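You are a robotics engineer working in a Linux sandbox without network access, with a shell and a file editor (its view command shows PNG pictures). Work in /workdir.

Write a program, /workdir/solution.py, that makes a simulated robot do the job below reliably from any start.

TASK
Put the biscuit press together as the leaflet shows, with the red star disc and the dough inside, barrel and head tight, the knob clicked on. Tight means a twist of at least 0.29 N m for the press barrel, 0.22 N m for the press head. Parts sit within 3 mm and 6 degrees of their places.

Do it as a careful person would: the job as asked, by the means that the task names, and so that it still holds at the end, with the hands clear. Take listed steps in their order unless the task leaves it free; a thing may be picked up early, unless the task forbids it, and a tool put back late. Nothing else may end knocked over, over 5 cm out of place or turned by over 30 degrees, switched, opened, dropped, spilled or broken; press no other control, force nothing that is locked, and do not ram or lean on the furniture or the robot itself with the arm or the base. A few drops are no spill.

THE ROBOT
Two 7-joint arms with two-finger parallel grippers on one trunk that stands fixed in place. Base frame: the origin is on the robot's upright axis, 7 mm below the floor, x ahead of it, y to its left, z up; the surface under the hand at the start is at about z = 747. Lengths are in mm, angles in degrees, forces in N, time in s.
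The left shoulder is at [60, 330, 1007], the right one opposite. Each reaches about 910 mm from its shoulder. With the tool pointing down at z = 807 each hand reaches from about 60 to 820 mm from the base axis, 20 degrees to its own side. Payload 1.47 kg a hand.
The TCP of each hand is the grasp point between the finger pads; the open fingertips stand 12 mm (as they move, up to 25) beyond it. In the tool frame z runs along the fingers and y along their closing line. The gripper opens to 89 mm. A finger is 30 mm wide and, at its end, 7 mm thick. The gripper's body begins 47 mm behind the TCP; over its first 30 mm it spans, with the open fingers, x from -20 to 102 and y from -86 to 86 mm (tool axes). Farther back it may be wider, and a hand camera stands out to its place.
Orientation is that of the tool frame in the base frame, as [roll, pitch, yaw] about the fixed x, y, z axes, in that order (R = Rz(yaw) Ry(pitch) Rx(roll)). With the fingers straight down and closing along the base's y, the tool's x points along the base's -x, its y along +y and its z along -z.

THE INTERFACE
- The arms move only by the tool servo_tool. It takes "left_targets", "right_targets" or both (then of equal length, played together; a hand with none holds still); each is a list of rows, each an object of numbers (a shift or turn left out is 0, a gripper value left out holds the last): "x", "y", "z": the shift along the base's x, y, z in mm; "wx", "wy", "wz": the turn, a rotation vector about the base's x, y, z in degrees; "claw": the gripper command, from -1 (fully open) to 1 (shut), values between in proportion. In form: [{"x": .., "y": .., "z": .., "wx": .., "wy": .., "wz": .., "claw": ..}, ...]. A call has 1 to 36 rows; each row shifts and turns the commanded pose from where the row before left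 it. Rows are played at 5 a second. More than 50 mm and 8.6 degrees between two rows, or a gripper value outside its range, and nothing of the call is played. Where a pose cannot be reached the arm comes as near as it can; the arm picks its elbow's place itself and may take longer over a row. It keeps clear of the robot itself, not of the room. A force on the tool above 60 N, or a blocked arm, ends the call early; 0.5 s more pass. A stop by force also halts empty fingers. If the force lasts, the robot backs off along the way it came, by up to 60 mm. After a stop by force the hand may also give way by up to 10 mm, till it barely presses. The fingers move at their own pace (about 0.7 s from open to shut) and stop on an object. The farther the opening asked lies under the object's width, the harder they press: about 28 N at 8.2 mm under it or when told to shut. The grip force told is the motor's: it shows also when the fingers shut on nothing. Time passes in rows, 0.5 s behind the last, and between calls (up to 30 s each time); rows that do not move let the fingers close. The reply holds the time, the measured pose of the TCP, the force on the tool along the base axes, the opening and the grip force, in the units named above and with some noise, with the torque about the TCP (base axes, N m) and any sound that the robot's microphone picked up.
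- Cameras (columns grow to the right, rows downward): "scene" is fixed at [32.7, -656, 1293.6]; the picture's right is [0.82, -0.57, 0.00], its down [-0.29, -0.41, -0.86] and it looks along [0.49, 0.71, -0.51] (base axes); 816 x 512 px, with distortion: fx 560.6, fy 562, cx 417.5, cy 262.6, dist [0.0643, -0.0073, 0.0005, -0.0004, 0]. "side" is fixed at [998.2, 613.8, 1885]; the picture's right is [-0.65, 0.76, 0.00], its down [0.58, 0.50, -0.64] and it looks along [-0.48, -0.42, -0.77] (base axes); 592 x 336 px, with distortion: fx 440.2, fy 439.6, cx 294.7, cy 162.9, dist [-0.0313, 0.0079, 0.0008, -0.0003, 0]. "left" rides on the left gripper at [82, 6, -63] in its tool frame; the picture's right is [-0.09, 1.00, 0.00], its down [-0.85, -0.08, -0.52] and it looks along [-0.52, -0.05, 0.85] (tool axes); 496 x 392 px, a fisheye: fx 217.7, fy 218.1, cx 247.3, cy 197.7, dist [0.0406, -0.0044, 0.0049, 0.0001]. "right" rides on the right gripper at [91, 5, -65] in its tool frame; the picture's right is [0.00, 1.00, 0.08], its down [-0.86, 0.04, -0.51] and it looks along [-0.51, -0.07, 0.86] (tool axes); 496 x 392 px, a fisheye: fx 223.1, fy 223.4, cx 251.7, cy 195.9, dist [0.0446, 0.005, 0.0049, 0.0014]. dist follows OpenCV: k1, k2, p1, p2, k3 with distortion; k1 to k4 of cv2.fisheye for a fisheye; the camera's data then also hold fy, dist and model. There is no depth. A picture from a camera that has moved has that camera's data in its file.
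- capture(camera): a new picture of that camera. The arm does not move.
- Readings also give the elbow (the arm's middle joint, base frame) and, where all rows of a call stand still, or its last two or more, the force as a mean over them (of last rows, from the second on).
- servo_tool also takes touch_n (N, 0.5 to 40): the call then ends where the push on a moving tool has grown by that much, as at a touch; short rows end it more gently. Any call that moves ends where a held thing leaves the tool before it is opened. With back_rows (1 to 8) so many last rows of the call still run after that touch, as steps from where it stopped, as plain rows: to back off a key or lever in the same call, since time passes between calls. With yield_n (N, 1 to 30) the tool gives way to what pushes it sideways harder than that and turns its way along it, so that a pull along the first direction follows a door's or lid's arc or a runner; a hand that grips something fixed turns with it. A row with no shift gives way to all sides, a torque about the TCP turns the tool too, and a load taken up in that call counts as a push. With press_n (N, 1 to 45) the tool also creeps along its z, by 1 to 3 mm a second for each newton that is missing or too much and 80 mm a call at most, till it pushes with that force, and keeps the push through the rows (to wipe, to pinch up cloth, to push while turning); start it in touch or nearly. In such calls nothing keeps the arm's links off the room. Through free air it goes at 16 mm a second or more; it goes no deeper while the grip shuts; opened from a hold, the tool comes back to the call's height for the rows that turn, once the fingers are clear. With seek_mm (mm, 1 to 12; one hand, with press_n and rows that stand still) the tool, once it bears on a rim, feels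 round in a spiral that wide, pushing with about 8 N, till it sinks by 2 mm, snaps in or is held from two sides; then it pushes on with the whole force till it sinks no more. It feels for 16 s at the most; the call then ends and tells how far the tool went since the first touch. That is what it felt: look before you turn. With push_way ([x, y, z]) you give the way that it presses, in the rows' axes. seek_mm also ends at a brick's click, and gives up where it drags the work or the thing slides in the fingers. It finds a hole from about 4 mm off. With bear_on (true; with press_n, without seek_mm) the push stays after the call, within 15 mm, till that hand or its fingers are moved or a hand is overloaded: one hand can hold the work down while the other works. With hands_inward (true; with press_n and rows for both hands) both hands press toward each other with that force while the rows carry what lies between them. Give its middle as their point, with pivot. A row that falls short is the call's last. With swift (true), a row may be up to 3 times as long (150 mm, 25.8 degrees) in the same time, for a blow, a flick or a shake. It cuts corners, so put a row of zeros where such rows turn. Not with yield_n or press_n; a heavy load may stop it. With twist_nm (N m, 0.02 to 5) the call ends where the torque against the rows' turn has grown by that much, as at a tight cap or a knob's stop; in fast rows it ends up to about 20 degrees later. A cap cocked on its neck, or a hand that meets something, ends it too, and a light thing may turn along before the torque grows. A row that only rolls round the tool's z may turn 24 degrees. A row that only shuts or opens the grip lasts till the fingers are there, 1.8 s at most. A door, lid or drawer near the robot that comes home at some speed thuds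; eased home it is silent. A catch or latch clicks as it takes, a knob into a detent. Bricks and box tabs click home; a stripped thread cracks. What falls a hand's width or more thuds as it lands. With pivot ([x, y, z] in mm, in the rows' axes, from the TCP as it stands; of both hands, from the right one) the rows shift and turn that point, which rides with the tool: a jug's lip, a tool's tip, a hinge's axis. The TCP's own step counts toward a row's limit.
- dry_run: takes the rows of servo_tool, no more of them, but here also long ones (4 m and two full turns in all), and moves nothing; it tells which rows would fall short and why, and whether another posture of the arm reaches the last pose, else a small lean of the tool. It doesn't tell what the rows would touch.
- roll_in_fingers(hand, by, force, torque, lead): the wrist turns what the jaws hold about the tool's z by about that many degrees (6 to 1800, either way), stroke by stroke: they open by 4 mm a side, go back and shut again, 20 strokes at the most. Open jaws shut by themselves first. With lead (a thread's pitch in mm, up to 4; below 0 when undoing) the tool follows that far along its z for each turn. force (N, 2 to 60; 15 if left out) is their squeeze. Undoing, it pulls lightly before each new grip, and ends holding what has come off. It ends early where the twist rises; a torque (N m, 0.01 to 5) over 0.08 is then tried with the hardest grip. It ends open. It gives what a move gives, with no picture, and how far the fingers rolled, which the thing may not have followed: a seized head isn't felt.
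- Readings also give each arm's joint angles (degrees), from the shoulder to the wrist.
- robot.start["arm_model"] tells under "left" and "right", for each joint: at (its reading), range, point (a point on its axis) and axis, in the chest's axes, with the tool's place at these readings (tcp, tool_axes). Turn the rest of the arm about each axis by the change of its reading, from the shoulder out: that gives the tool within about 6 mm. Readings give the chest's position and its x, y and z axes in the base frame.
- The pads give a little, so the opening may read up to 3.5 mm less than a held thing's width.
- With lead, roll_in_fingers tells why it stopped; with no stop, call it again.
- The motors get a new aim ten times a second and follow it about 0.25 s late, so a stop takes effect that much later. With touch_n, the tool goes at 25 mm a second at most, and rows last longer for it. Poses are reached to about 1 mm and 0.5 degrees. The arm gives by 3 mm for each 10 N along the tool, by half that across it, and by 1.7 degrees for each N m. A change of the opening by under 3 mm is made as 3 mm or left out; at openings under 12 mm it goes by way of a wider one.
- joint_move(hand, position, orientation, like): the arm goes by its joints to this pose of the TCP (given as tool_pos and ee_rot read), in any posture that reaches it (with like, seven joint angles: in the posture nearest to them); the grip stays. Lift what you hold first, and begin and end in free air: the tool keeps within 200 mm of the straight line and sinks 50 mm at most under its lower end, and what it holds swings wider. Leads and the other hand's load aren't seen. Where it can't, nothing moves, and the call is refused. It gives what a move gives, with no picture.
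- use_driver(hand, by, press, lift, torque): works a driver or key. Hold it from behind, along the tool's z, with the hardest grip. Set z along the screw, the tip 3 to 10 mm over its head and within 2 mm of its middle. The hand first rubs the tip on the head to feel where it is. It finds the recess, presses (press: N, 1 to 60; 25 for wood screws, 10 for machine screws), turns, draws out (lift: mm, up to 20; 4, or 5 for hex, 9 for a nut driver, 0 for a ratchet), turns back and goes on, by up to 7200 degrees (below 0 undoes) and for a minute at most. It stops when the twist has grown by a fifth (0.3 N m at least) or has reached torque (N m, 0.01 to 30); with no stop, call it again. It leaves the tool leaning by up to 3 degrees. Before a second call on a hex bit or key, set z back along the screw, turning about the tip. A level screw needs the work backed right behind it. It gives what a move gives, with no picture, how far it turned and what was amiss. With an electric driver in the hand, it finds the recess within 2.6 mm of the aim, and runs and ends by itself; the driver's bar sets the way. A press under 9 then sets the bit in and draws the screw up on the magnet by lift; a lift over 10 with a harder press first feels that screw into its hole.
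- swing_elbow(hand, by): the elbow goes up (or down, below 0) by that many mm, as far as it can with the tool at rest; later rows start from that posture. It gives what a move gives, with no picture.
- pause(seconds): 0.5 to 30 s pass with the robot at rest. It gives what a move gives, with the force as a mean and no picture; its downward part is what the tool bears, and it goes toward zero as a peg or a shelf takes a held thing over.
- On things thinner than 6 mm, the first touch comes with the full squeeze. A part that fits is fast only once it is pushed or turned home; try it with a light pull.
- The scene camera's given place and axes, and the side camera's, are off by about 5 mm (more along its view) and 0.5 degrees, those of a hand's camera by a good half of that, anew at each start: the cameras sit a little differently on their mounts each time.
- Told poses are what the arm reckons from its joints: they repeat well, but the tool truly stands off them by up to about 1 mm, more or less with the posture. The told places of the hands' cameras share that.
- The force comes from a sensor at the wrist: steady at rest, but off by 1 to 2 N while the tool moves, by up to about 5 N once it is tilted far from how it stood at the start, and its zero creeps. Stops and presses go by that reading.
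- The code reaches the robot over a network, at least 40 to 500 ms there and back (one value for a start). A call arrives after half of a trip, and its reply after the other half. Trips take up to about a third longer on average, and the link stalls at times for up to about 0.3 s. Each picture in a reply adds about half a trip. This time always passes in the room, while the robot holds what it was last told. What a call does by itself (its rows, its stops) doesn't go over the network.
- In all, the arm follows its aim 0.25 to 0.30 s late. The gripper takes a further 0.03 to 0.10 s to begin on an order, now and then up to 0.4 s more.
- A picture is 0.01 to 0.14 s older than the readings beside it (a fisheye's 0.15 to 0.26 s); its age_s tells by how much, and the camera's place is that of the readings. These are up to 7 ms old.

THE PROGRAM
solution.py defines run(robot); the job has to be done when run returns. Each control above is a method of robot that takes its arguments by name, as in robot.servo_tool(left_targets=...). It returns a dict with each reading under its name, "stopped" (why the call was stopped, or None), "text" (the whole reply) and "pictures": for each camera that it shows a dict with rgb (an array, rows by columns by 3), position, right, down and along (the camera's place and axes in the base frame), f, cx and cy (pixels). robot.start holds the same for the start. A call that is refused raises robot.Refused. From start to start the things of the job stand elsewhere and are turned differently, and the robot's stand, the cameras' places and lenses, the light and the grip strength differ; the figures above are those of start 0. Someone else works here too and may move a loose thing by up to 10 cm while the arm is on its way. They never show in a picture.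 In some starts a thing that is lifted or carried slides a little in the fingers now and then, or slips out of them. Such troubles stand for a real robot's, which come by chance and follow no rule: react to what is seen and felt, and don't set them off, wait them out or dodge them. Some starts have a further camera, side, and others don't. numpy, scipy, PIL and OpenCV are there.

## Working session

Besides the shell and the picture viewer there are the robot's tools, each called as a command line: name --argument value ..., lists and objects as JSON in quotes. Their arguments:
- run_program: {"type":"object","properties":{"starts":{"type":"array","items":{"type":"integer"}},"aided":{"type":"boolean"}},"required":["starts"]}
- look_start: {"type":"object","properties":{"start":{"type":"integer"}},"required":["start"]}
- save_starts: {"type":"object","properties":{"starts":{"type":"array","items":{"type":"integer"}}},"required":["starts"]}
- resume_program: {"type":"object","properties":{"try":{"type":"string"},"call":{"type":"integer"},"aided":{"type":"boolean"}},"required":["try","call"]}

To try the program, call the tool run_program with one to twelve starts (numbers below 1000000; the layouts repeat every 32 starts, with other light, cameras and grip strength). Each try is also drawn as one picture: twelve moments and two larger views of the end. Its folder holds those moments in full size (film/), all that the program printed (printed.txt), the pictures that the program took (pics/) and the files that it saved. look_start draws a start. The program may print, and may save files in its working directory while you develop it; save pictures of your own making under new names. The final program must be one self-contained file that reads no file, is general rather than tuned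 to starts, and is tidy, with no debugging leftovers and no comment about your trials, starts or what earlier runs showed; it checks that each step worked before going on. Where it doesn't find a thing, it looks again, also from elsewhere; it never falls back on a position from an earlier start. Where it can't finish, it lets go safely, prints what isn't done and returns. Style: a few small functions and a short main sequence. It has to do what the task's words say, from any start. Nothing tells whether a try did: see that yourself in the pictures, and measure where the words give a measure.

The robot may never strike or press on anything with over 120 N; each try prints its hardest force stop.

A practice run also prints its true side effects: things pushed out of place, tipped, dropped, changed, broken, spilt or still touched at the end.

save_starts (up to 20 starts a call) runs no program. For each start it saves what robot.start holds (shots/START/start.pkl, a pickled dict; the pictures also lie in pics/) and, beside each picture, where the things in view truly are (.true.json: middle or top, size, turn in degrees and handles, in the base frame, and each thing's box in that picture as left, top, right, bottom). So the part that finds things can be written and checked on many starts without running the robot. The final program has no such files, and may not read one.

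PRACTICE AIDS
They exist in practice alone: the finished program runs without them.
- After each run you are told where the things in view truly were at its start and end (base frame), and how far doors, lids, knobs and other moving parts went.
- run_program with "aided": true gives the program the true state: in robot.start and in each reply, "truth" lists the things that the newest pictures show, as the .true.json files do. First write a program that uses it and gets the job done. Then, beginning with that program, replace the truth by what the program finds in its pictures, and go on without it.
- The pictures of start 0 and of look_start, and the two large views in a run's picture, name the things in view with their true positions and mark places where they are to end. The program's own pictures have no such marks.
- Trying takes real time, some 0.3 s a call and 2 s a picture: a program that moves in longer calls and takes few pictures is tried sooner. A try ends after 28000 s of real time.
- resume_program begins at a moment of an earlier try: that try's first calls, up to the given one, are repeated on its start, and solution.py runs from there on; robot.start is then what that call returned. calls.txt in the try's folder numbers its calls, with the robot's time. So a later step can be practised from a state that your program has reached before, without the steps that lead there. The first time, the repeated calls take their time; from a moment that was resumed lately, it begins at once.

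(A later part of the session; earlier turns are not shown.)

```bash
cd /workdir && ls && ls src dev data
```

```text
data
dev
pics
runs
shots
solution.py
src
start0
v
data:
108.pkl
32.pkl
35.pkl
36.pkl
39.pkl
48.pkl
51.pkl
52.pkl
55.pkl
58.pkl
62.pkl
63.pkl

dev:
base.py
cal1.py
cam.py
e1.py
e10.py
e11.py
e12.py
e13.py
e2.py
e3.py
e4.py
e5.py
e6.py
e7.py
e8.py
e9.py
kin.py
log.sh
model12.py
mont.py
prep.py
t1.py
t2.py
truths.py

src:
a_geometry.py
b_vision.py
```

```bash
cd /workdir && cat src/a_geometry.py
```

```text
"""Puts the biscuit press together with two arms.

The hand cameras calibrate themselves on the table top and find each part by its
outline. Grasps are chosen by their clearance. The left hand steadies the press
while the right one screws, and holds the rod while the knob is clicked on.
Lengths are in mm and angles in degrees.
"""
from collections import namedtuple
from itertools import combinations, product

import cv2
import numpy as np
from scipy.optimize import least_squares
from scipy.spatial.transform import Rotation

UP = np.array([0.0, 0.0, 1.0])
RANDOM = np.random.default_rng(0)

# A thing's middle and axis; a hand's TCP and its axes as columns.
Pose = namedtuple("Pose", "at axis")
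Tool = namedtuple("Tool", "at axes")


class Unfinished(Exception):
    """A step that could not be done."""


# ---------------------------------------------------------------- geometry

def length(v):
    return np.linalg.norm(v, axis=-1)


def unit(v):
    return v / (length(v)[..., None] + 1e-9)


def turn(axis, degrees):
    return cv2.Rodrigues(np.radians(degrees) * np.asarray(axis, float))[0]


def heading(azimuth, tilt=90):
    """The direction that is tilted from the vertical toward an azimuth."""
    a, t = np.broadcast_arrays(np.radians(azimuth), np.radians(tilt))
    return np.stack([np.cos(a) * np.sin(t), np.sin(a) * np.sin(t), np.cos(t)], -1)


def angle(a, b):
    return np.degrees(np.arccos(np.clip(a @ b, -1, 1)))


def hand_axes(azimuth, lean=0):
    """Fingers down with the camera toward azimuth; lean lowers the camera's side."""
    return turn(UP, azimuth) @ turn([0, 1, 0], lean) @ np.diag([1.0, -1.0, -1.0])


def grid(xs, ys, zs):
    return np.stack(np.meshgrid(xs, ys, zs, indexing="ij"), -1).reshape(-1, 3).astype(float)


def fingertip(opening):
    """How far the fingertips stand beyond the TCP."""
    return np.sqrt(55 ** 2 - ((opening - 18) / 2) ** 2) - 29.8


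def hand_boxes(opening):
    """The hand as boxes in the tool frame: [box, axis, (low, high)]."""
    tip, pad = fingertip(opening), opening / 2
    finger = np.array([[-15, 15, pad, pad + 7, tip - 10, tip],
                       [-15, 15, pad, pad + 13, tip - 45, tip - 10],
                       [-18, 18, pad + 3, pad + 50, -100, tip - 47]])
    other = finger[:, [0, 1, 3, 2, 4, 5]] * [1, 1, -1, -1, 1, 1]
    body = [[-22, 30, -52, 52, -80, -47], [-37, 37, -52, 52, -150, -80],
            [-56, -35, -16, 16, -115, -80], [-48, 48, -48, 48, -290, -150],
            [30, 100, -18, 18, -95, -62], [100, 112, -18, 18, -95, -76]]
    return np.r_[finger, other, body].reshape(-1, 3, 2)


def corners(boxes):
    return np.array([list(product(*box)) for box in boxes])


# ------------------------------------------------------------------ shapes

class Round:
    """A part made of drums (radius, bottom, top) along its axis.

    Further rims are (radius, height, facing): they show from the side that is
    tilted so far from the axis, outward. Edges are rows of point, tangent and
    the normals of the two faces that meet there.
    """

    def __init__(self, height, drums, rims=(), bevel=0.0, clear=False):
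        self.nominal, self.bevel, self.clear = (height, drums, rims), bevel, clear
        self.resize(1.0)

    def resize(self, scale):
        height, drums, rims = self.nominal
        self.drums = (np.array(drums) - [0, height / 2, height / 2]) * scale
        self.rims = [(r * scale, (z - height / 2) * scale, facing, facing) for r, z, facing in rims]
        for r, bottom, top in self.drums:
            self.rims += [(r - self.bevel, bottom + self.bevel, 180, 0 if self.clear else 90),
                          (r - self.bevel, top - self.bevel, 0, 180 if self.clear else 90)]
        self.radius, self.height = self.drums[:, 0].max(), height * scale

    def frames(self, axes, toward_eye=(0.6, 0.7, -0.4)):
        across = unit(np.cross(axes, toward_eye))
        return np.stack([np.cross(across, axes), across, axes], -2)

    def edges(self, spacing, eye_distance):
        rows = []
        for r, z, first, second in self.rims:
            around = np.linspace(0, 360, max(8, int(6.3 * r / spacing)), endpoint=False)
            rows.append(np.stack([heading(around) * r + UP * z, heading(around + 90),
                                  heading(around, first), heading(around, second)], 1))
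        for r, bottom, top in self.drums:
            flank = r / np.sqrt(max(1 - (r / eye_distance) ** 2, 0.7))
            heights = np.linspace(bottom, top, int((top - bottom - 4) / spacing + 2.5))[1:-1]
            rows += [[[[0, side * flank, z], UP, [1, 0, 0], [1, 0, 0]]]
                     for z in heights for side in (-1, 1)]
        return np.concatenate(rows)

    def surface(self, pose):
        points = [heading(np.linspace(0, 360, int(r) + 4, endpoint=False)) * r * share + UP * z
                  for r, bottom, top in self.drums
                  for z in np.linspace(bottom, top, int((top - bottom) / 7) + 2)
                  for share in ((1, 0.5) if z == top else (1,))]
        return pose.at + np.concatenate(points) @ self.frames(pose.axis)


class Panel:
    """A rectangle with a level width, which is its axis, that rises at a slope."""

    def __init__(self, width, depth, slope):
        self.width, self.rise = width, heading(0, 90 - slope) * depth

    def frames(self, axes, toward_eye=None):
        return np.stack([np.cross(axes, UP), axes, np.broadcast_to(UP, axes.shape)], -2)

    def edges(self, spacing, eye_distance):
        wide = np.array([0, self.width, 0])
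        return np.array([[a * side + b * step, unit(b), UP, UP]
                         for a, b in ((wide, self.rise), (self.rise, wide)) for side in (-0.5, 0.5)
                         for step in np.linspace(-0.47, 0.47, int(length(b) / spacing / 4))])

    def surface(self, pose):
        steps = grid(np.linspace(-0.5, 0.5, 40), np.linspace(-0.5, 0.5, int(self.width / 7)), [0])
        return pose.at + (steps[:, :1] * self.rise + steps * [0, self.width, 0]) @ self.frames(pose.axis)


# hand: who fetches the part.  seat: its bottom's height in the finished press.
# width, grips: where the jaws take it, as (lean of the hand against its axis, distance
# under its top, fingertips beyond that point), best first.
# rests: (tilt, height of its middle) of the ways it can lie besides standing.
# tint: bounds of log(red / green), log(green / blue) and log(blue / blue around it),
# on the ring mark (radius, height over its middle).  ends: 2 if either end may go down.
Part = namedtuple("Part", "name hand shape seat width grips rests tint mark ends")
GREY, RED = ((-0.2, 0.15), (-0.2, 0.15)), ((0.5, 9), (-9, 9), (-9, 9))
FOOT = Part("foot ring", "right", Round(26.8, [(28, 0, 26.8)], [(22.8, 26.8, 0), (15.5, 10.5, -25)]),
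            0, 55, ((0, 9, 10), (0, 5, 5)), (), GREY + ((-9, 0.1),), (20, 0), 1)
DISC = Part("star disc", "left", Round(3, [(22.5, 0, 3)]),
            11, 45, ((0, 1.5, 3.5), (0, 1.5, 1)), ((0, 15.5),), RED, (19.5, 1), 2)
SEAL = Part("sealing ring", "left", Round(4, [(22.5, 0.6, 3.4)], [(18.3, 2, 0)]),
            14, 45, ((0, 2, 4), (0, 2, 1.5)), ((0, 14),), ((-9, -0.14), (-9, -0.1), (0, 9)), (20.5, 1), 2)
BARREL = Part("barrel", "left", Round(101.5, [(22.5, 0, 101.5)], [(22.5, 7.5, 90), (22.5, 94, 90)], clear=True),
              18, 45, ((50, 28, 8), (60, 28, 8), (40, 28, 4), (60, 45, 5), (0, 10, 10)),
              ((90, 22.5),), ((-0.2, 0.05), (-0.2, 0.05), (0.15, 9)), (8, 0), 2)
DOUGH = Part("dough", "left", Round(53, [(17.5, 0, 53)], bevel=0.8),
             14, 35, ((0, 8, 10), (50, 16, 4), (60, 16, 4), (25, 10, 8)),
             ((90, 17.5),), ((0, 0.25), (0.2, 0.9), (-9, 9)), (8, 0), 2)
PLUNGER = Part("plunger", "right", Round(102.5, [(19.1, 0, 11), (4.3, 11, 102.5)], bevel=0.2),
               67, 8.6, ((0, 9, 10), (55, 42, 0), (25, 12, 8), (55, 42, -3)),
               ((99, 12.3),), GREY + ((0, 9),), (12, -44), 1)
HEAD = Part("head", "right", Round(17.3, [(27.6, 0, 17.3)], [(4.6, 17, 0)]),
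            107.5, 55, ((0, 8, 5), (0, 6, 3)), ((25, 19),), GREY + ((-9, 9),), (16, 8), 1)
COLLAR = Part("collar", "right", Round(15.3, [(10.8, 0, 15.3)], [(4.6, 15.3, 0)], bevel=0.2),
              125, 21, ((0, 7, 4), (0, 5, 3), (55, 8, -1)), ((90, 10.8),), GREY + ((-9, -0.2),), (4, 0), 2)
KNOB = Part("knob", "right", Round(28, [(19.3, 14.5, 26)], [(9.7, 0, 125)], bevel=0.5),
            159.5, 38, ((0, 7, 8), (15, 7, 6), (30, 7, 4)), ((59, 15.8),), RED, (8, 7), 1)
PARTS = DISC, KNOB, SEAL, DOUGH, FOOT, HEAD, COLLAR, PLUNGER, BARREL
ROD = Round(24, [(4.3, 0, 24)], bevel=0.4)
BOARD_HEIGHT, LEAFLET_HEIGHT, LEAFLET = 15, 136.5, Panel(420, 297, 60)
```

```bash
cd /workdir && cat src/b_vision.py && cat dev/t2.py
```

```text
# ------------------------------------------------------------------ vision

def blur(image, sigma):
    return cv2.GaussianBlur(image, (0, 0), sigma) if sigma else image


def sample(image, u, v):
    return cv2.remap(image, u, v, cv2.INTER_LINEAR)


class View:
    """A picture of a hand camera, with the pose that the hand had."""

    def __init__(self, picture, hand, tool, opening):
        self.picture, self.hand, self.tool, self.white = picture, hand, tool, 0
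        self.rgb = np.asarray(picture["rgb"], np.float32)
        self.eye = np.array(picture["position"], float)
        self.axes = np.array([picture[k] for k in ("right", "down", "along")], float)
        rows, columns = np.indices(self.rgb.shape[:2])
        self.free = (np.hypot(columns - picture["cx"], rows - picture["cy"]) < 240).astype(np.float32)
        for box in corners(hand_boxes(opening)[:7]):
            self.hide(tool.at + box @ tool.axes.T)
        self.fields = {}

    def correct(self, error, white):
        """Applies the camera's mounting error (shift and turn in the tool frame) and colour cast."""
        self.white = white
        self.eye = self.eye + self.tool.axes @ error[:3]
        self.axes = self.axes @ turn(self.tool.axes @ error[3:], 1).T

    def lens(self, x, y, z):
        p = self.picture
        off = np.sqrt(x * x + y * y) + 1e-6
        theta = np.arctan2(off, z)
        k1, k2, k3, k4 = map(float, p["dist"])
        t = theta * theta
        gain = theta / off * (1 + t * (k1 + t * (k2 + t * (k3 + t * k4))))
        return x * gain * float(p["f"]) + float(p["cx"]), y * gain * float(p["fy"]) + float(p["cy"])

    def pixels(self, points):
        return self.lens(*np.moveaxis((points - self.eye) @ self.axes.T, -1, 0).astype(np.float32))

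    def hide(self, points):
        outline = cv2.convexHull(np.stack(self.pixels(points), -1).astype(np.int32))
        cv2.fillConvexPoly(self.free, outline, 0)
        cv2.polylines(self.free, [outline], True, 0, 5)
        self.fields = {}

    def field(self, sigma):
        """Edge strength against its surroundings, at twice the edge's angle, and the mask."""
        if sigma not in self.fields:
            smooth = blur(self.rgb, 0.7)
            gx, gy = cv2.Scharr(smooth, -1, 1, 0) / 32, cv2.Scharr(smooth, -1, 0, 1) / 32
            size = np.sqrt((gx * gx + gy * gy).sum(2)) + 1e-3
            weight = self.free / (size * (blur(size, 2.5) + np.median(size) + 0.3))
            layers = (gy * gy - gx * gx).sum(2) * weight, -2 * (gx * gy).sum(2) * weight, self.free
            self.fields[sigma] = blur(np.dstack(layers), sigma)
        return self.fields[sigma]

    def match(self, shape, poses, spacing, sigma):
        """For each pose, the summed support of its visible edges, and their weight."""
        toward_eye = self.eye - poses.at
        frames = shape.frames(poses.axis, toward_eye)
        eye = np.einsum("nij,nj->ni", frames, toward_eye).astype(np.float32)
        edges = shape.edges(spacing, np.median(length(eye[:, :2])) + 1).astype(np.float32)
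        at, along, first, second = edges.transpose(1, 0, 2)
        seen = (eye @ first.T >= (at * first).sum(1)) | (eye @ second.T >= (at * second).sum(1))
        basis = (frames @ self.axes.T).transpose(2, 0, 1).astype(np.float32, order="C")
        points = basis @ at.T - (self.axes @ toward_eye.T).astype(np.float32)[..., None]
        u, v = self.lens(*points)
        du, dv = np.subtract(self.lens(*(points + basis @ along.T * 0.3)), (u, v))
        found = sample(self.field(sigma), u, v)
        step = np.sqrt(du * du + dv * dv) + 1e-6
        support = (found[..., 0] * (du * du - dv * dv) + found[..., 1] * 2 * du * dv) / step
        return (support * seen).sum(1), (found[..., 2] * step * seen).sum(1)

    def sees(self, points):
        u, v = self.pixels(points)
        rows, columns = self.free.shape
        inside = (u > 0) & (v > 0) & (u < columns - 1) & (v < rows - 1)
        return inside & (self.free[(v * inside).astype(int), (u * inside).astype(int)] > 0)

    def colours(self, points):
        """White-balanced log colours at a table of points, masked where unseen."""
        logs = np.log(sample(blur(self.rgb, 0.7), *self.pixels(points)) + 4) - self.white
        return np.ma.array(logs, mask=np.repeat(~self.sees(points)[..., None], 3, -1))

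    def features(self, height):
        """Rays to marks on the table, and their descriptors as seen from straight above."""
        steps = np.arange(-480, 480, 1.3)
        plane = grid(self.eye[0] + steps, self.eye[1] + steps, [height]).reshape(len(steps), -1, 3)
        grey = np.log(self.rgb.mean(2) + 8)
        grey = np.clip(128 + 250 * (grey - blur(grey, 12)), 0, 255).astype(np.uint8)
        flat = cv2.remap(grey, *self.pixels(plane), cv2.INTER_CUBIC)
        sift = cv2.SIFT_create(1200, contrastThreshold=0.02, enable_precise_upscale=True)
        mask = cv2.erode(self.sees(plane).astype(np.uint8), np.ones((13, 13)))
        marks = list({mark.pt: mark for mark in sift.detect(flat, mask)}.values())
        for mark in marks:
            mark.angle = 0
        marks, descriptors = sift.compute(flat, marks)
        offsets = np.array([mark.pt[::-1] for mark in marks]) * 1.3 + steps[0]
        return unit(np.c_[offsets, np.full(len(marks), height - self.eye[2])]), descriptors


def calibrate(views, rough_height):
    """The table's height and both cameras' mounting errors, from marks seen twice."""
    marks = [view.features(rough_height) for view in views]
    pairs = [((i, j), (marks[i][0][best.queryIdx], marks[j][0][best.trainIdx]))
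             for i, j in combinations(range(len(views)), 2)
             for best, second in cv2.BFMatcher().knnMatch(marks[i][1], marks[j][1], k=2)
             if best.distance < 0.7 * second.distance]
    which, rays = map(np.array, zip(*pairs))
    eyes, tools = np.array([v.eye for v in views]), np.array([v.tool.axes for v in views])
    hands = [int(view.hand == "right") for view in views]

    def sights(x, used):
        shift, twist = np.einsum("vij,vkj->kvi", tools, x[:12].reshape(2, 2, 3)[hands])
        return (eyes + shift)[which[used]], rays[used] + np.cross(np.radians(twist)[which[used]], rays[used])

    def crossings(x, used):
        eye, ray = sights(x, used)
        normal, base = np.cross(ray[:, 0], ray[:, 1]), eye[:, 1] - eye[:, 0]
        reach = (np.cross(base, ray[:, 1]) * normal).sum(1) / length(normal) ** 2
        return (base * unit(normal)).sum(1), eye[:, 0, 2] + ray[:, 0, 2] * reach

    def misses(x, used):
        eye, ray = sights(x, used)
        hit = eye + ray * ((x[12] - eye[..., 2]) / ray[..., 2])[..., None]
        return (hit[:, 0, :2] - hit[:, 1, :2]).ravel()

    def solve(residuals, x):
        prior = np.r_[np.tile([0.3, 0.3, 0.3, 3, 3, 3], 2), 0]
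        return least_squares(lambda y: np.r_[residuals(y), y * prior], x, loss="cauchy").x

    used = np.flatnonzero(length(np.cross(rays[:, 0], rays[:, 1])) > 0.25)
    gaps, heights = crossings(np.zeros(13), used)
    used = used[(abs(gaps) < 12) & (abs(heights - rough_height) < 45)]
    x = solve(lambda y: crossings(y, used)[0], np.zeros(13))
    heights = crossings(x, used)[1]
    x[12] = max(rough_height + np.arange(-30, 30, 0.5), key=lambda z: (
        (abs(heights - z) < 2).sum() + 0.7 * (abs(heights - z - BOARD_HEIGHT) < 2).sum()))
    used = used[abs(heights - x[12]) < 4]
    x = solve(lambda y: misses(y, used), x)
    return x[12], {"left": x[:6], "right": x[6:12]}


def support(shape, poses, views, spacing=4, sigma=0):
    """How well the pictures show a shape's outline in each of many poses."""
    total, weight = np.zeros((2, len(poses.at)))
    for view in views:
        distance = length(poses.at - view.eye)
        near = np.flatnonzero((view.sees(poses.at) & (distance < 520)) | isinstance(shape, Panel))
        for start in range(0, len(near), 1000):
            some = near[start:start + 1000]
            found, count = view.match(shape, Pose(poses.at[some], poses.axis[some]), spacing, sigma)
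            total[some] += found * spacing * 300 / distance[some]
            weight[some] += count * spacing * 300 / distance[some]
    return total / (weight + 15)


def refine(shape, poses, views, shift, tilt, rounds=10, tries=120, spacing=3):
    """Improves poses by a shrinking random search; shift and tilt are its first spreads."""
    at, axis = np.atleast_2d(poses.at), np.atleast_2d(poses.axis)
    pixel = min(length(at - view.eye).mean() / view.picture["f"] for view in views)
    each = np.arange(len(at))
    for spread in 0.7 ** np.arange(rounds):
        noise = RANDOM.normal(size=(2, len(at), tries, 3)) * np.linspace(0, spread * 1.5, tries)[:, None]
        at, axis = at[:, None] + noise[0] * shift, unit(axis[:, None] + noise[1] * np.radians(tilt))
        sigma = min(round(spread * np.max(shift) / min(pixel, 1.5) * 0.7), 3)
        scores = support(shape, Pose(at.reshape(-1, 3), axis.reshape(-1, 3)), views, spacing, sigma)
        best = scores.reshape(-1, tries).argmax(1)
        at, axis = at[each, best], axis[each, best]
    return Pose(at, axis), support(shape, Pose(at, axis), views, 2)


def peaks(poses, scores, count, apart=12):
    """The best poses that do not lie in the same place, and their scores."""
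    order, chosen = np.argsort(-scores)[:4000], []
    while len(order) and len(chosen) < count:
        chosen.append(order[0])
        order = order[length(poses.at[order] - poses.at[order[0]]) > apart]
    return Pose(poses.at[chosen], poses.axis[chosen]), scores[chosen]


def every_pose(places, axes):
    return Pose(np.repeat(places, len(axes), 0), np.tile(axes, (len(places), 1)))


def tints(part, poses, views):
    ring = heading(np.arange(0, 360, 30))
    on = poses.at[:, None] + (ring * part.mark[0] + UP * part.mark[1]) @ part.shape.frames(poses.axis)
    around = on.mean(1, keepdims=True) + ring * (part.shape.radius + 22)
    seen = []
    for view in views:
        colour, ground = (np.ma.median(view.colours(points), 1) for points in (on, around))
        seen.append(np.ma.column_stack([-np.diff(colour), colour[:, 2] - ground[:, 2]]))
    return np.ma.median(np.ma.stack(seen), 0).filled(0)


def off_colour(part, poses, views):
    tint = tints(part, poses, views)
    return abs(tint - np.clip(tint, *np.transpose(part.tint))).sum(1)


def search(part, places, views):
    """The best (score, pose) of a part that rests at one of these places on the table or a board."""
    shape, sets = part.shape, []
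    for ground, (tilt, middle) in product((0, BOARD_HEIGHT), ((0, shape.height / 2),) + part.rests):
        turns = np.arange(0, 360 / part.ends if tilt else 1, 12 if shape.height > 60 else 24)
        sets.append(every_pose(places + UP * (ground + middle), heading(turns, tilt)))
    poses = Pose(*map(np.concatenate, zip(*sets)))
    poses, scores = peaks(poses, support(shape, poses, views, max(4, shape.radius / 2.2), 2), 400, 5)
    poses, _ = peaks(poses, scores - off_colour(part, poses, views), 40, 9)
    poses, scores = refine(shape, poses, views, 4, 8, 6, 40, 4)
    poses, _ = peaks(poses, scores - 2 * off_colour(part, poses, views), 4, 5)
    poses, scores = refine(shape, poses, views, 2, 5, 7)
    scores -= 2 * off_colour(part, poses, views)
    return scores.max(), Pose(poses.at[scores.argmax()], poses.axis[scores.argmax()])


import pickle,glob,time,sys,warnings
exec(open('src/a_geometry.py').read()+open('src/b_vision.py').read())
np.set_printoptions(precision=1,suppress=True,linewidth=200)
TN={'foot ring':'press foot ring','barrel':'press barrel','dough':'dough log','head':'press head','collar':'stop collar','knob':'plunger knob'}
for f in sorted(glob.glob('data/*.pkl'))[int(sys.argv[1])::2]:
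    d=pickle.load(open(f,'rb')); tr=d['truth']; t=time.time()
    V=[View(c,c['hand'],Tool(c['p'],c['R']),c['o']) for c in d['views']]
    tz,err=calibrate(V,740)
    top=grid(np.arange(420,800,10),np.arange(-500,500,10),[tz])[None]
    white={h:np.ma.median(np.ma.concatenate([(lambda c:c-c[:,1:2])(v.colours(top)[0]) for v in V if v.hand==h]),0).data for h in err}
    for v in V: v.correct(err[v.hand],white[v.hand])
    L=tr['biscuit press leaflet']; found=[]; line='%-4s dz %.1f '%(f[5:-4],tz-d['x'][12])
    for part in PARTS:
        T=tr[TN.get(part.name,part.name)]
        ys=np.arange(-300,400,6) if part is FOOT else np.arange(-60,640,6)*(1 if part.hand=='left' else -1)
        W=[v for v in V if part is FOOT or v.hand==part.hand]
        P=grid(np.arange(240,880,6),ys,[tz]); q=(P-L['centre'])@turn(UP,L['yaw']); P=P[(abs(q[:,0])>210)|(abs(q[:,1])>96)]
        for g in found: P=P[length((P-g)[:,:2])>28]
        s,p=search(part,P,W); found.append(p.at); e=p.at-T['centre']; dt=abs(angle(p.axis,UP)-T['tilt']); 
        if part.ends==2: dt=min(dt,abs(180-angle(p.axis,UP)-T['tilt']))
        line+='|%s %3.0f %.1f %+.1f %2.0f %+.1f'%(part.name[:2],s*100,length(e[:2]),e[2],dt,tints(part,Pose(p.at[None],p.axis[None]),W)[0,2])
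    print(line,round(time.time()-t),flush=True)
```

```bash
cd /workdir && cat dev/base.py && cat dev/kin.py
```

```text
import numpy as np
from scipy.spatial.transform import Rotation as Ro
import builtins
def print(*a):
    with open('log.txt','a') as f: builtins.print(*a,file=f)
np.set_printoptions(precision=2,suppress=True)
UP=np.array([0,0,1.])
def rot(axis,deg): return Ro.from_rotvec(np.array(axis,float)/np.linalg.norm(axis)*deg,degrees=True).as_matrix()
def down(az):
    c,s=np.cos(np.radians(az)),np.sin(np.radians(az))
    return np.array([[c,s,0],[s,-c,0],[0,0,-1.]])
class Arm:
    last=None
    def __init__(s,robot,h): s.r=robot; s.h=h; Arm.last=robot.pause(seconds=0.5)
    def get(s,k): return np.array(Arm.last[s.h+'_'+k],float)
    @property
    def p(s): return s.get('tool_pos')
    @property
    def R(s): return Ro.from_euler('xyz',s.get('ee_rot'),degrees=True).as_matrix()
    def rows(s,rows,**kw):
        Arm.last=s.r.servo_tool(**{s.h+'_targets':rows},**kw); return Arm.last
    def move(s,p=None,R=None,step=35,opening=None,**kw):
        p=s.p if p is None else np.array(p,float); R=s.R if R is None else R
        d=p-s.p; w=Ro.from_matrix(R@s.R.T).as_rotvec(degrees=True)
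        n=min(35,int(max(np.linalg.norm(d)/step,np.linalg.norm(w)/8))+1)
        row=dict(zip(['x','y','z','wx','wy','wz'],map(float,np.r_[d,w]/n)))
        if opening is not None: row['claw']=float(1-2*opening/89)
        r=s.rows([row]*n+[{'x':0}],**kw)
        if not kw and (np.linalg.norm(s.p-p)>2 or r['stopped']): print('SHORT',s.h,p,s.p,r['stopped'],s.extra())
        return r
    def by(s,d,**kw): return s.move(s.p+d,**kw)
    def jaws(s,o): return s.rows([{'claw':float(1-2*o/89)},{'x':0},{'x':0}])
    def extra(s):
        return {k:v for k,v in Arm.last.items() if not k.startswith(('left_','right_','chest')) and k not in('text','truth','pictures','stopped','time_s') and 'joints allow' not in k and not k.startswith('stopped')}
    def say(s,t=''):
        L=Arm.last;h=s.h
        print(t,'t',L['time_s'],'p',L[h+'_tool_pos'],'rot',L[h+'_ee_rot'],'F',L[h+'_ft_force'],'M',L[h+'_moment'],'o',L[h+'_opening'],'g',L[h+'_gripper_force'],(L['stopped'] or '')[:110],s.extra() or '')
    def jm(s,p,R,like=None):
        kw={} if like is None else {'like':[float(x) for x in like]}
        Arm.last=s.r.joint_move(hand=s.h,position=[float(x) for x in p],orientation=[float(x) for x in Ro.from_matrix(R).as_euler('xyz',degrees=True)],**kw)
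    def pic(s): return s.r.capture(camera=s.h)['pictures'][s.h]
def T(n):
    for t in Arm.last['truth']:
        if t['name']==n: return t
def C(n): return np.array(T(n)['centre'])
def show(*ns):
    for n in ns:
        t=T(n); print('   ',n,t and (t['centre'],t['yaw'],t['tilt'],t['foot_top_z'],{k:v for k,v in t.items() if k not in('name','centre','size','yaw','tilt','foot_top_z','box')} or ''))
import numpy as np, cv2
class Chain:
    def __init__(s,m,chest=(0,0,1007)):
        s.at=np.array(m['at']); s.lo,s.hi=np.array(m['range']).T; s.pt=np.array(m['point'])+chest; s.ax=np.array(m['axis']); s.ax/=np.linalg.norm(s.ax,axis=1)[:,None]
        s.tcp=np.array(m['tcp'])+chest; s.R0=np.array(m['tool_axes']).T; s.sg=s.ax[0,2]
    def fk(s,q):
        R=np.eye(3);t=np.zeros(3);P=[];A=[]
        for p,a,d in zip(s.pt,s.ax,np.radians(q-s.at)):
            P.append(R@p+t);A.append(R@a)
            R=R@cv2.Rodrigues(a*d)[0]; t=P[-1]-R@p
        return R@s.tcp+t,R@s.R0,np.array(P),np.array(A)
    def ik(s,p,R,q,rest=None,n=60):
        q=np.array(q,float)
        for i in range(n):
            t,Rt,P,A=s.fk(q)
            e=np.r_[(p-t)/300,cv2.Rodrigues(R@Rt.T)[0][:,0]]
            J=np.r_[np.cross(A,t-P).T/300,A.T]
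            Ji=J.T@np.linalg.inv(J@J.T+1e-3*np.eye(6))
            d=np.degrees(Ji@e)
            if rest is not None and i<n-15: d+=(np.eye(7)-Ji@J)@(rest(q))
            elif np.abs(e).max()<1e-3: return q
            q=np.clip(q+d*min(1,25/np.abs(d).max()),s.lo+3,s.hi-3)
    def seed(s,p,R):
        w=p-R[:,2]*247-s.pt[0]; az=np.degrees(np.arctan2(w[1],w[0]))
        z=R[:,2]; ax=np.cross(z,[0,0,-1.]); n=np.linalg.norm(ax)
        x=cv2.Rodrigues(ax/(n+1e-9)*np.arctan2(n,-z[2]))[0]@R[:,0]
        j7=(az-np.degrees(np.arctan2(x[1],x[0]))+180)%360-180
        return np.array([s.sg*az,10,0,80,0,70,s.sg*j7])
    def solve(s,p,R):
        return s.ik(np.array(p,float),R,s.seed(np.array(p,float),R),rest=lambda q:-q*[0,0,.5,0,0,0,0],n=40)
```

```bash
cd /workdir && cat dev/t1.py && cat dev/e13.py && cat dev/prep.py && cat dev/log.sh dev/mont.py dev/cam.py
```

```text
import pickle,glob,time,sys,warnings
warnings.simplefilter('ignore')
exec(open('src/a_geometry.py').read()+open('src/b_vision.py').read())
np.set_printoptions(precision=1,suppress=True,linewidth=200)
TN={'foot ring':'press foot ring','barrel':'press barrel','dough':'dough log','head':'press head','collar':'stop collar','knob':'plunger knob'}
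def loadv(f):
    d=pickle.load(open(f,'rb')); x=d['x']; V=[]
    for c in d['views']:
        v=View(c,c['hand'],Tool(c['p'],c['R']),c['o']); v.correct(x[6:12] if c['hand']=='right' else x[:6]); V.append(v)
    return V,x[12],d['truth']
if __name__=='__main__':
 for f in sorted(glob.glob('data/*.pkl')):
    V,tz,tr=loadv(f); t=time.time()
    P=every_pose(grid(np.arange(600,950,10),np.arange(-350,400,10),[tz+LEAFLET_HEIGHT]),heading(np.arange(70,111,2.5)))
    p,s=refine(LEAFLET,peaks(P,support(LEAFLET,P,V,10,3),10),V,[5,5,0],[1.5,1.5,0],6,30); k=np.argsort(-s)
    T=tr['biscuit press leaflet']; print(f,'leaf',p.at[k[0]]-T['centre']+heading(T['yaw']+90)*21,np.round(s[k[:4]]*100),round(time.time()-t,1),end=' '); t=time.time()
    for sg,n in((1,'disc stand'),(-1,'plunger stand')):
        W=[v for v in V if (v.hand=='left')==(sg>0)]
        P=every_pose(grid(np.arange(320,750,10),sg*np.arange(60,560,10),[tz+15]),heading(np.arange(30,151,4)))
        p,s=refine(BOARD,peaks(P,support(BOARD,P,W,10,3),10),W,[5,5,0],[2,2,0],3,60); k=np.argsort(-s)
        T=tr[n]; print(n[:4],(p.at[k[0]]-T['centre'])[:2],np.round(s[k[:4]]*100),round(time.time()-t,1),end=' '); t=time.time()
    print()
import pickle
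def run(robot):
    L=Arm(robot,'left');R=Arm(robot,'right')
    K={h:Chain(robot.start['arm_model'][h]) for h in('left','right')}
    def go(A,p,Rm):
        q=K[A.h].solve(p,Rm); A.jm(p,Rm,q)
    out=[];tr={t['name']:t for t in robot.start['truth']}
    go(R,[300,-480,1080],down(-90))
    for A,s in((L,1),(R,-1)):
        for x,y,z,az,lean in[(450,400,980,90,0),(500,130,980,90,0),(480,280,980,0,0),(500,130,980,-90,0),(450,400,980,-90,0),(640,380,1060,-90,-25),(600,130,1060,-60,-30),(400,250,980,0,30),(620,280,1060,90,-15)]:
            try: go(A,[x,s*y,z],rot([0,1,0],lean)@down(s*az))
            except robot.Refused as e: print('refused',x,y,e); continue
            Arm.last=robot.pause(seconds=0.5)
            r=robot.capture(camera=A.h); c=r['pictures'][A.h]; c['hand']=A.h; c['p']=A.p; c['R']=A.R; c['o']=float(A.get('opening')); out.append(c)
            tr.update({t['name']:t for t in r['truth']}); print(A.p,A.get('joint angles'))
        go(A,[300,s*480,1080],down(s*90))
    pickle.dump(dict(views=out,truth=tr),open('survey.pkl','wb'))
from cal1 import *
for f in sorted(glob.glob('runs/024_*/survey.pkl')):
    d=pickle.load(open(f,'rb')); V=[v for i,v in enumerate(d['views']) if i%9!=7]
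    x,x0,n,e,P=calib(V)
    pickle.dump(dict(views=V,x=x,P=P,truth=d['truth']),open('data/%s.pkl'%f.split('start')[1].split('/')[0],'wb'))
d=$(ls -d /workdir/runs/* | tail -${1:-1} | head -1); date; echo $d; cut -c1-${2:-330} $(find $d -name log.txt); tail -5 $d/printed.txt; ls $d/pics | grep png | tr '\n' ' '
import cv2,numpy as np,sys
def mont(files,out,cols=3,scale=1.0,labels=True):
    ims=[]
    for f in files:
        im=cv2.imread(f) if isinstance(f,str) else f
        if scale!=1: im=cv2.resize(im,None,fx=scale,fy=scale,interpolation=cv2.INTER_CUBIC if scale>1 else cv2.INTER_AREA)
        if labels and isinstance(f,str): cv2.putText(im,'/'.join(f.split('/')[-3:]),(3,12),0,0.45,(0,255,255),1)
        ims.append(im)
    h=max(i.shape[0] for i in ims);w=max(i.shape[1] for i in ims)
    rows=(len(ims)+cols-1)//cols
    M=np.zeros((rows*h,cols*w,3),np.uint8)
    for k,i in enumerate(ims): M[k//cols*h:k//cols*h+i.shape[0],k%cols*w:k%cols*w+i.shape[1]]=i
    cv2.imwrite(out,M)
if __name__=='__main__':
    mont(sys.argv[4:],sys.argv[1],int(sys.argv[2]),float(sys.argv[3]))
import numpy as np,cv2,json
def load(f):
    c=json.load(open(f.replace('.png','.json')))
    for k in('position','right','down','along','dist'): c[k]=np.array(c[k],float)
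    c['rgb']=cv2.imread(f)[:,:,::-1].copy()
    return c
def proj(c,P):
    d=np.asarray(P,float)-c['position']
    x,y,z=d@c['right'],d@c['down'],d@c['along']
    k=c['dist']
    if c['model']=='fisheye':
        r=np.hypot(x,y)+1e-9; t=np.arctan2(r,z); t2=t*t
        s=t*(1+t2*(k[0]+t2*(k[1]+t2*(k[2]+t2*k[3]))))/r
        u,v=x*s,y*s
    else:
        x,y=x/z,y/z; r2=x*x+y*y; s=1+r2*(k[0]+r2*(k[1]+r2*k[4]))
        u=x*s+2*k[2]*x*y+k[3]*(r2+2*x*x); v=y*s+k[2]*(r2+2*y*y)+2*k[3]*x*y
    return np.stack([c['f']*u+c['cx'],c['fy']*v+c['cy']],-1)
def plane(c,o,ex,ey,w,h,res):
    a,b=np.meshgrid((np.arange(w)-w/2+.5)*res,(np.arange(h)-h/2+.5)*res)
    P=np.array(o)+a[...,None]*np.array(ex)+b[...,None]*np.array(ey)
    m=proj(c,P).astype(np.float32)
    return cv2.remap(c['rgb'],m[...,0],m[...,1],cv2.INTER_CUBIC)
def zoom(c,o,size,n=300):
    d=np.array(o)-c['position']; d/=np.linalg.norm(d)
    ex=np.cross(d,[0,0,1.]); ex/=np.linalg.norm(ex); ey=np.cross(d,ex)
    return plane(c,o,ex,ey,n,n,size/n)[:,:,::-1].copy()
```

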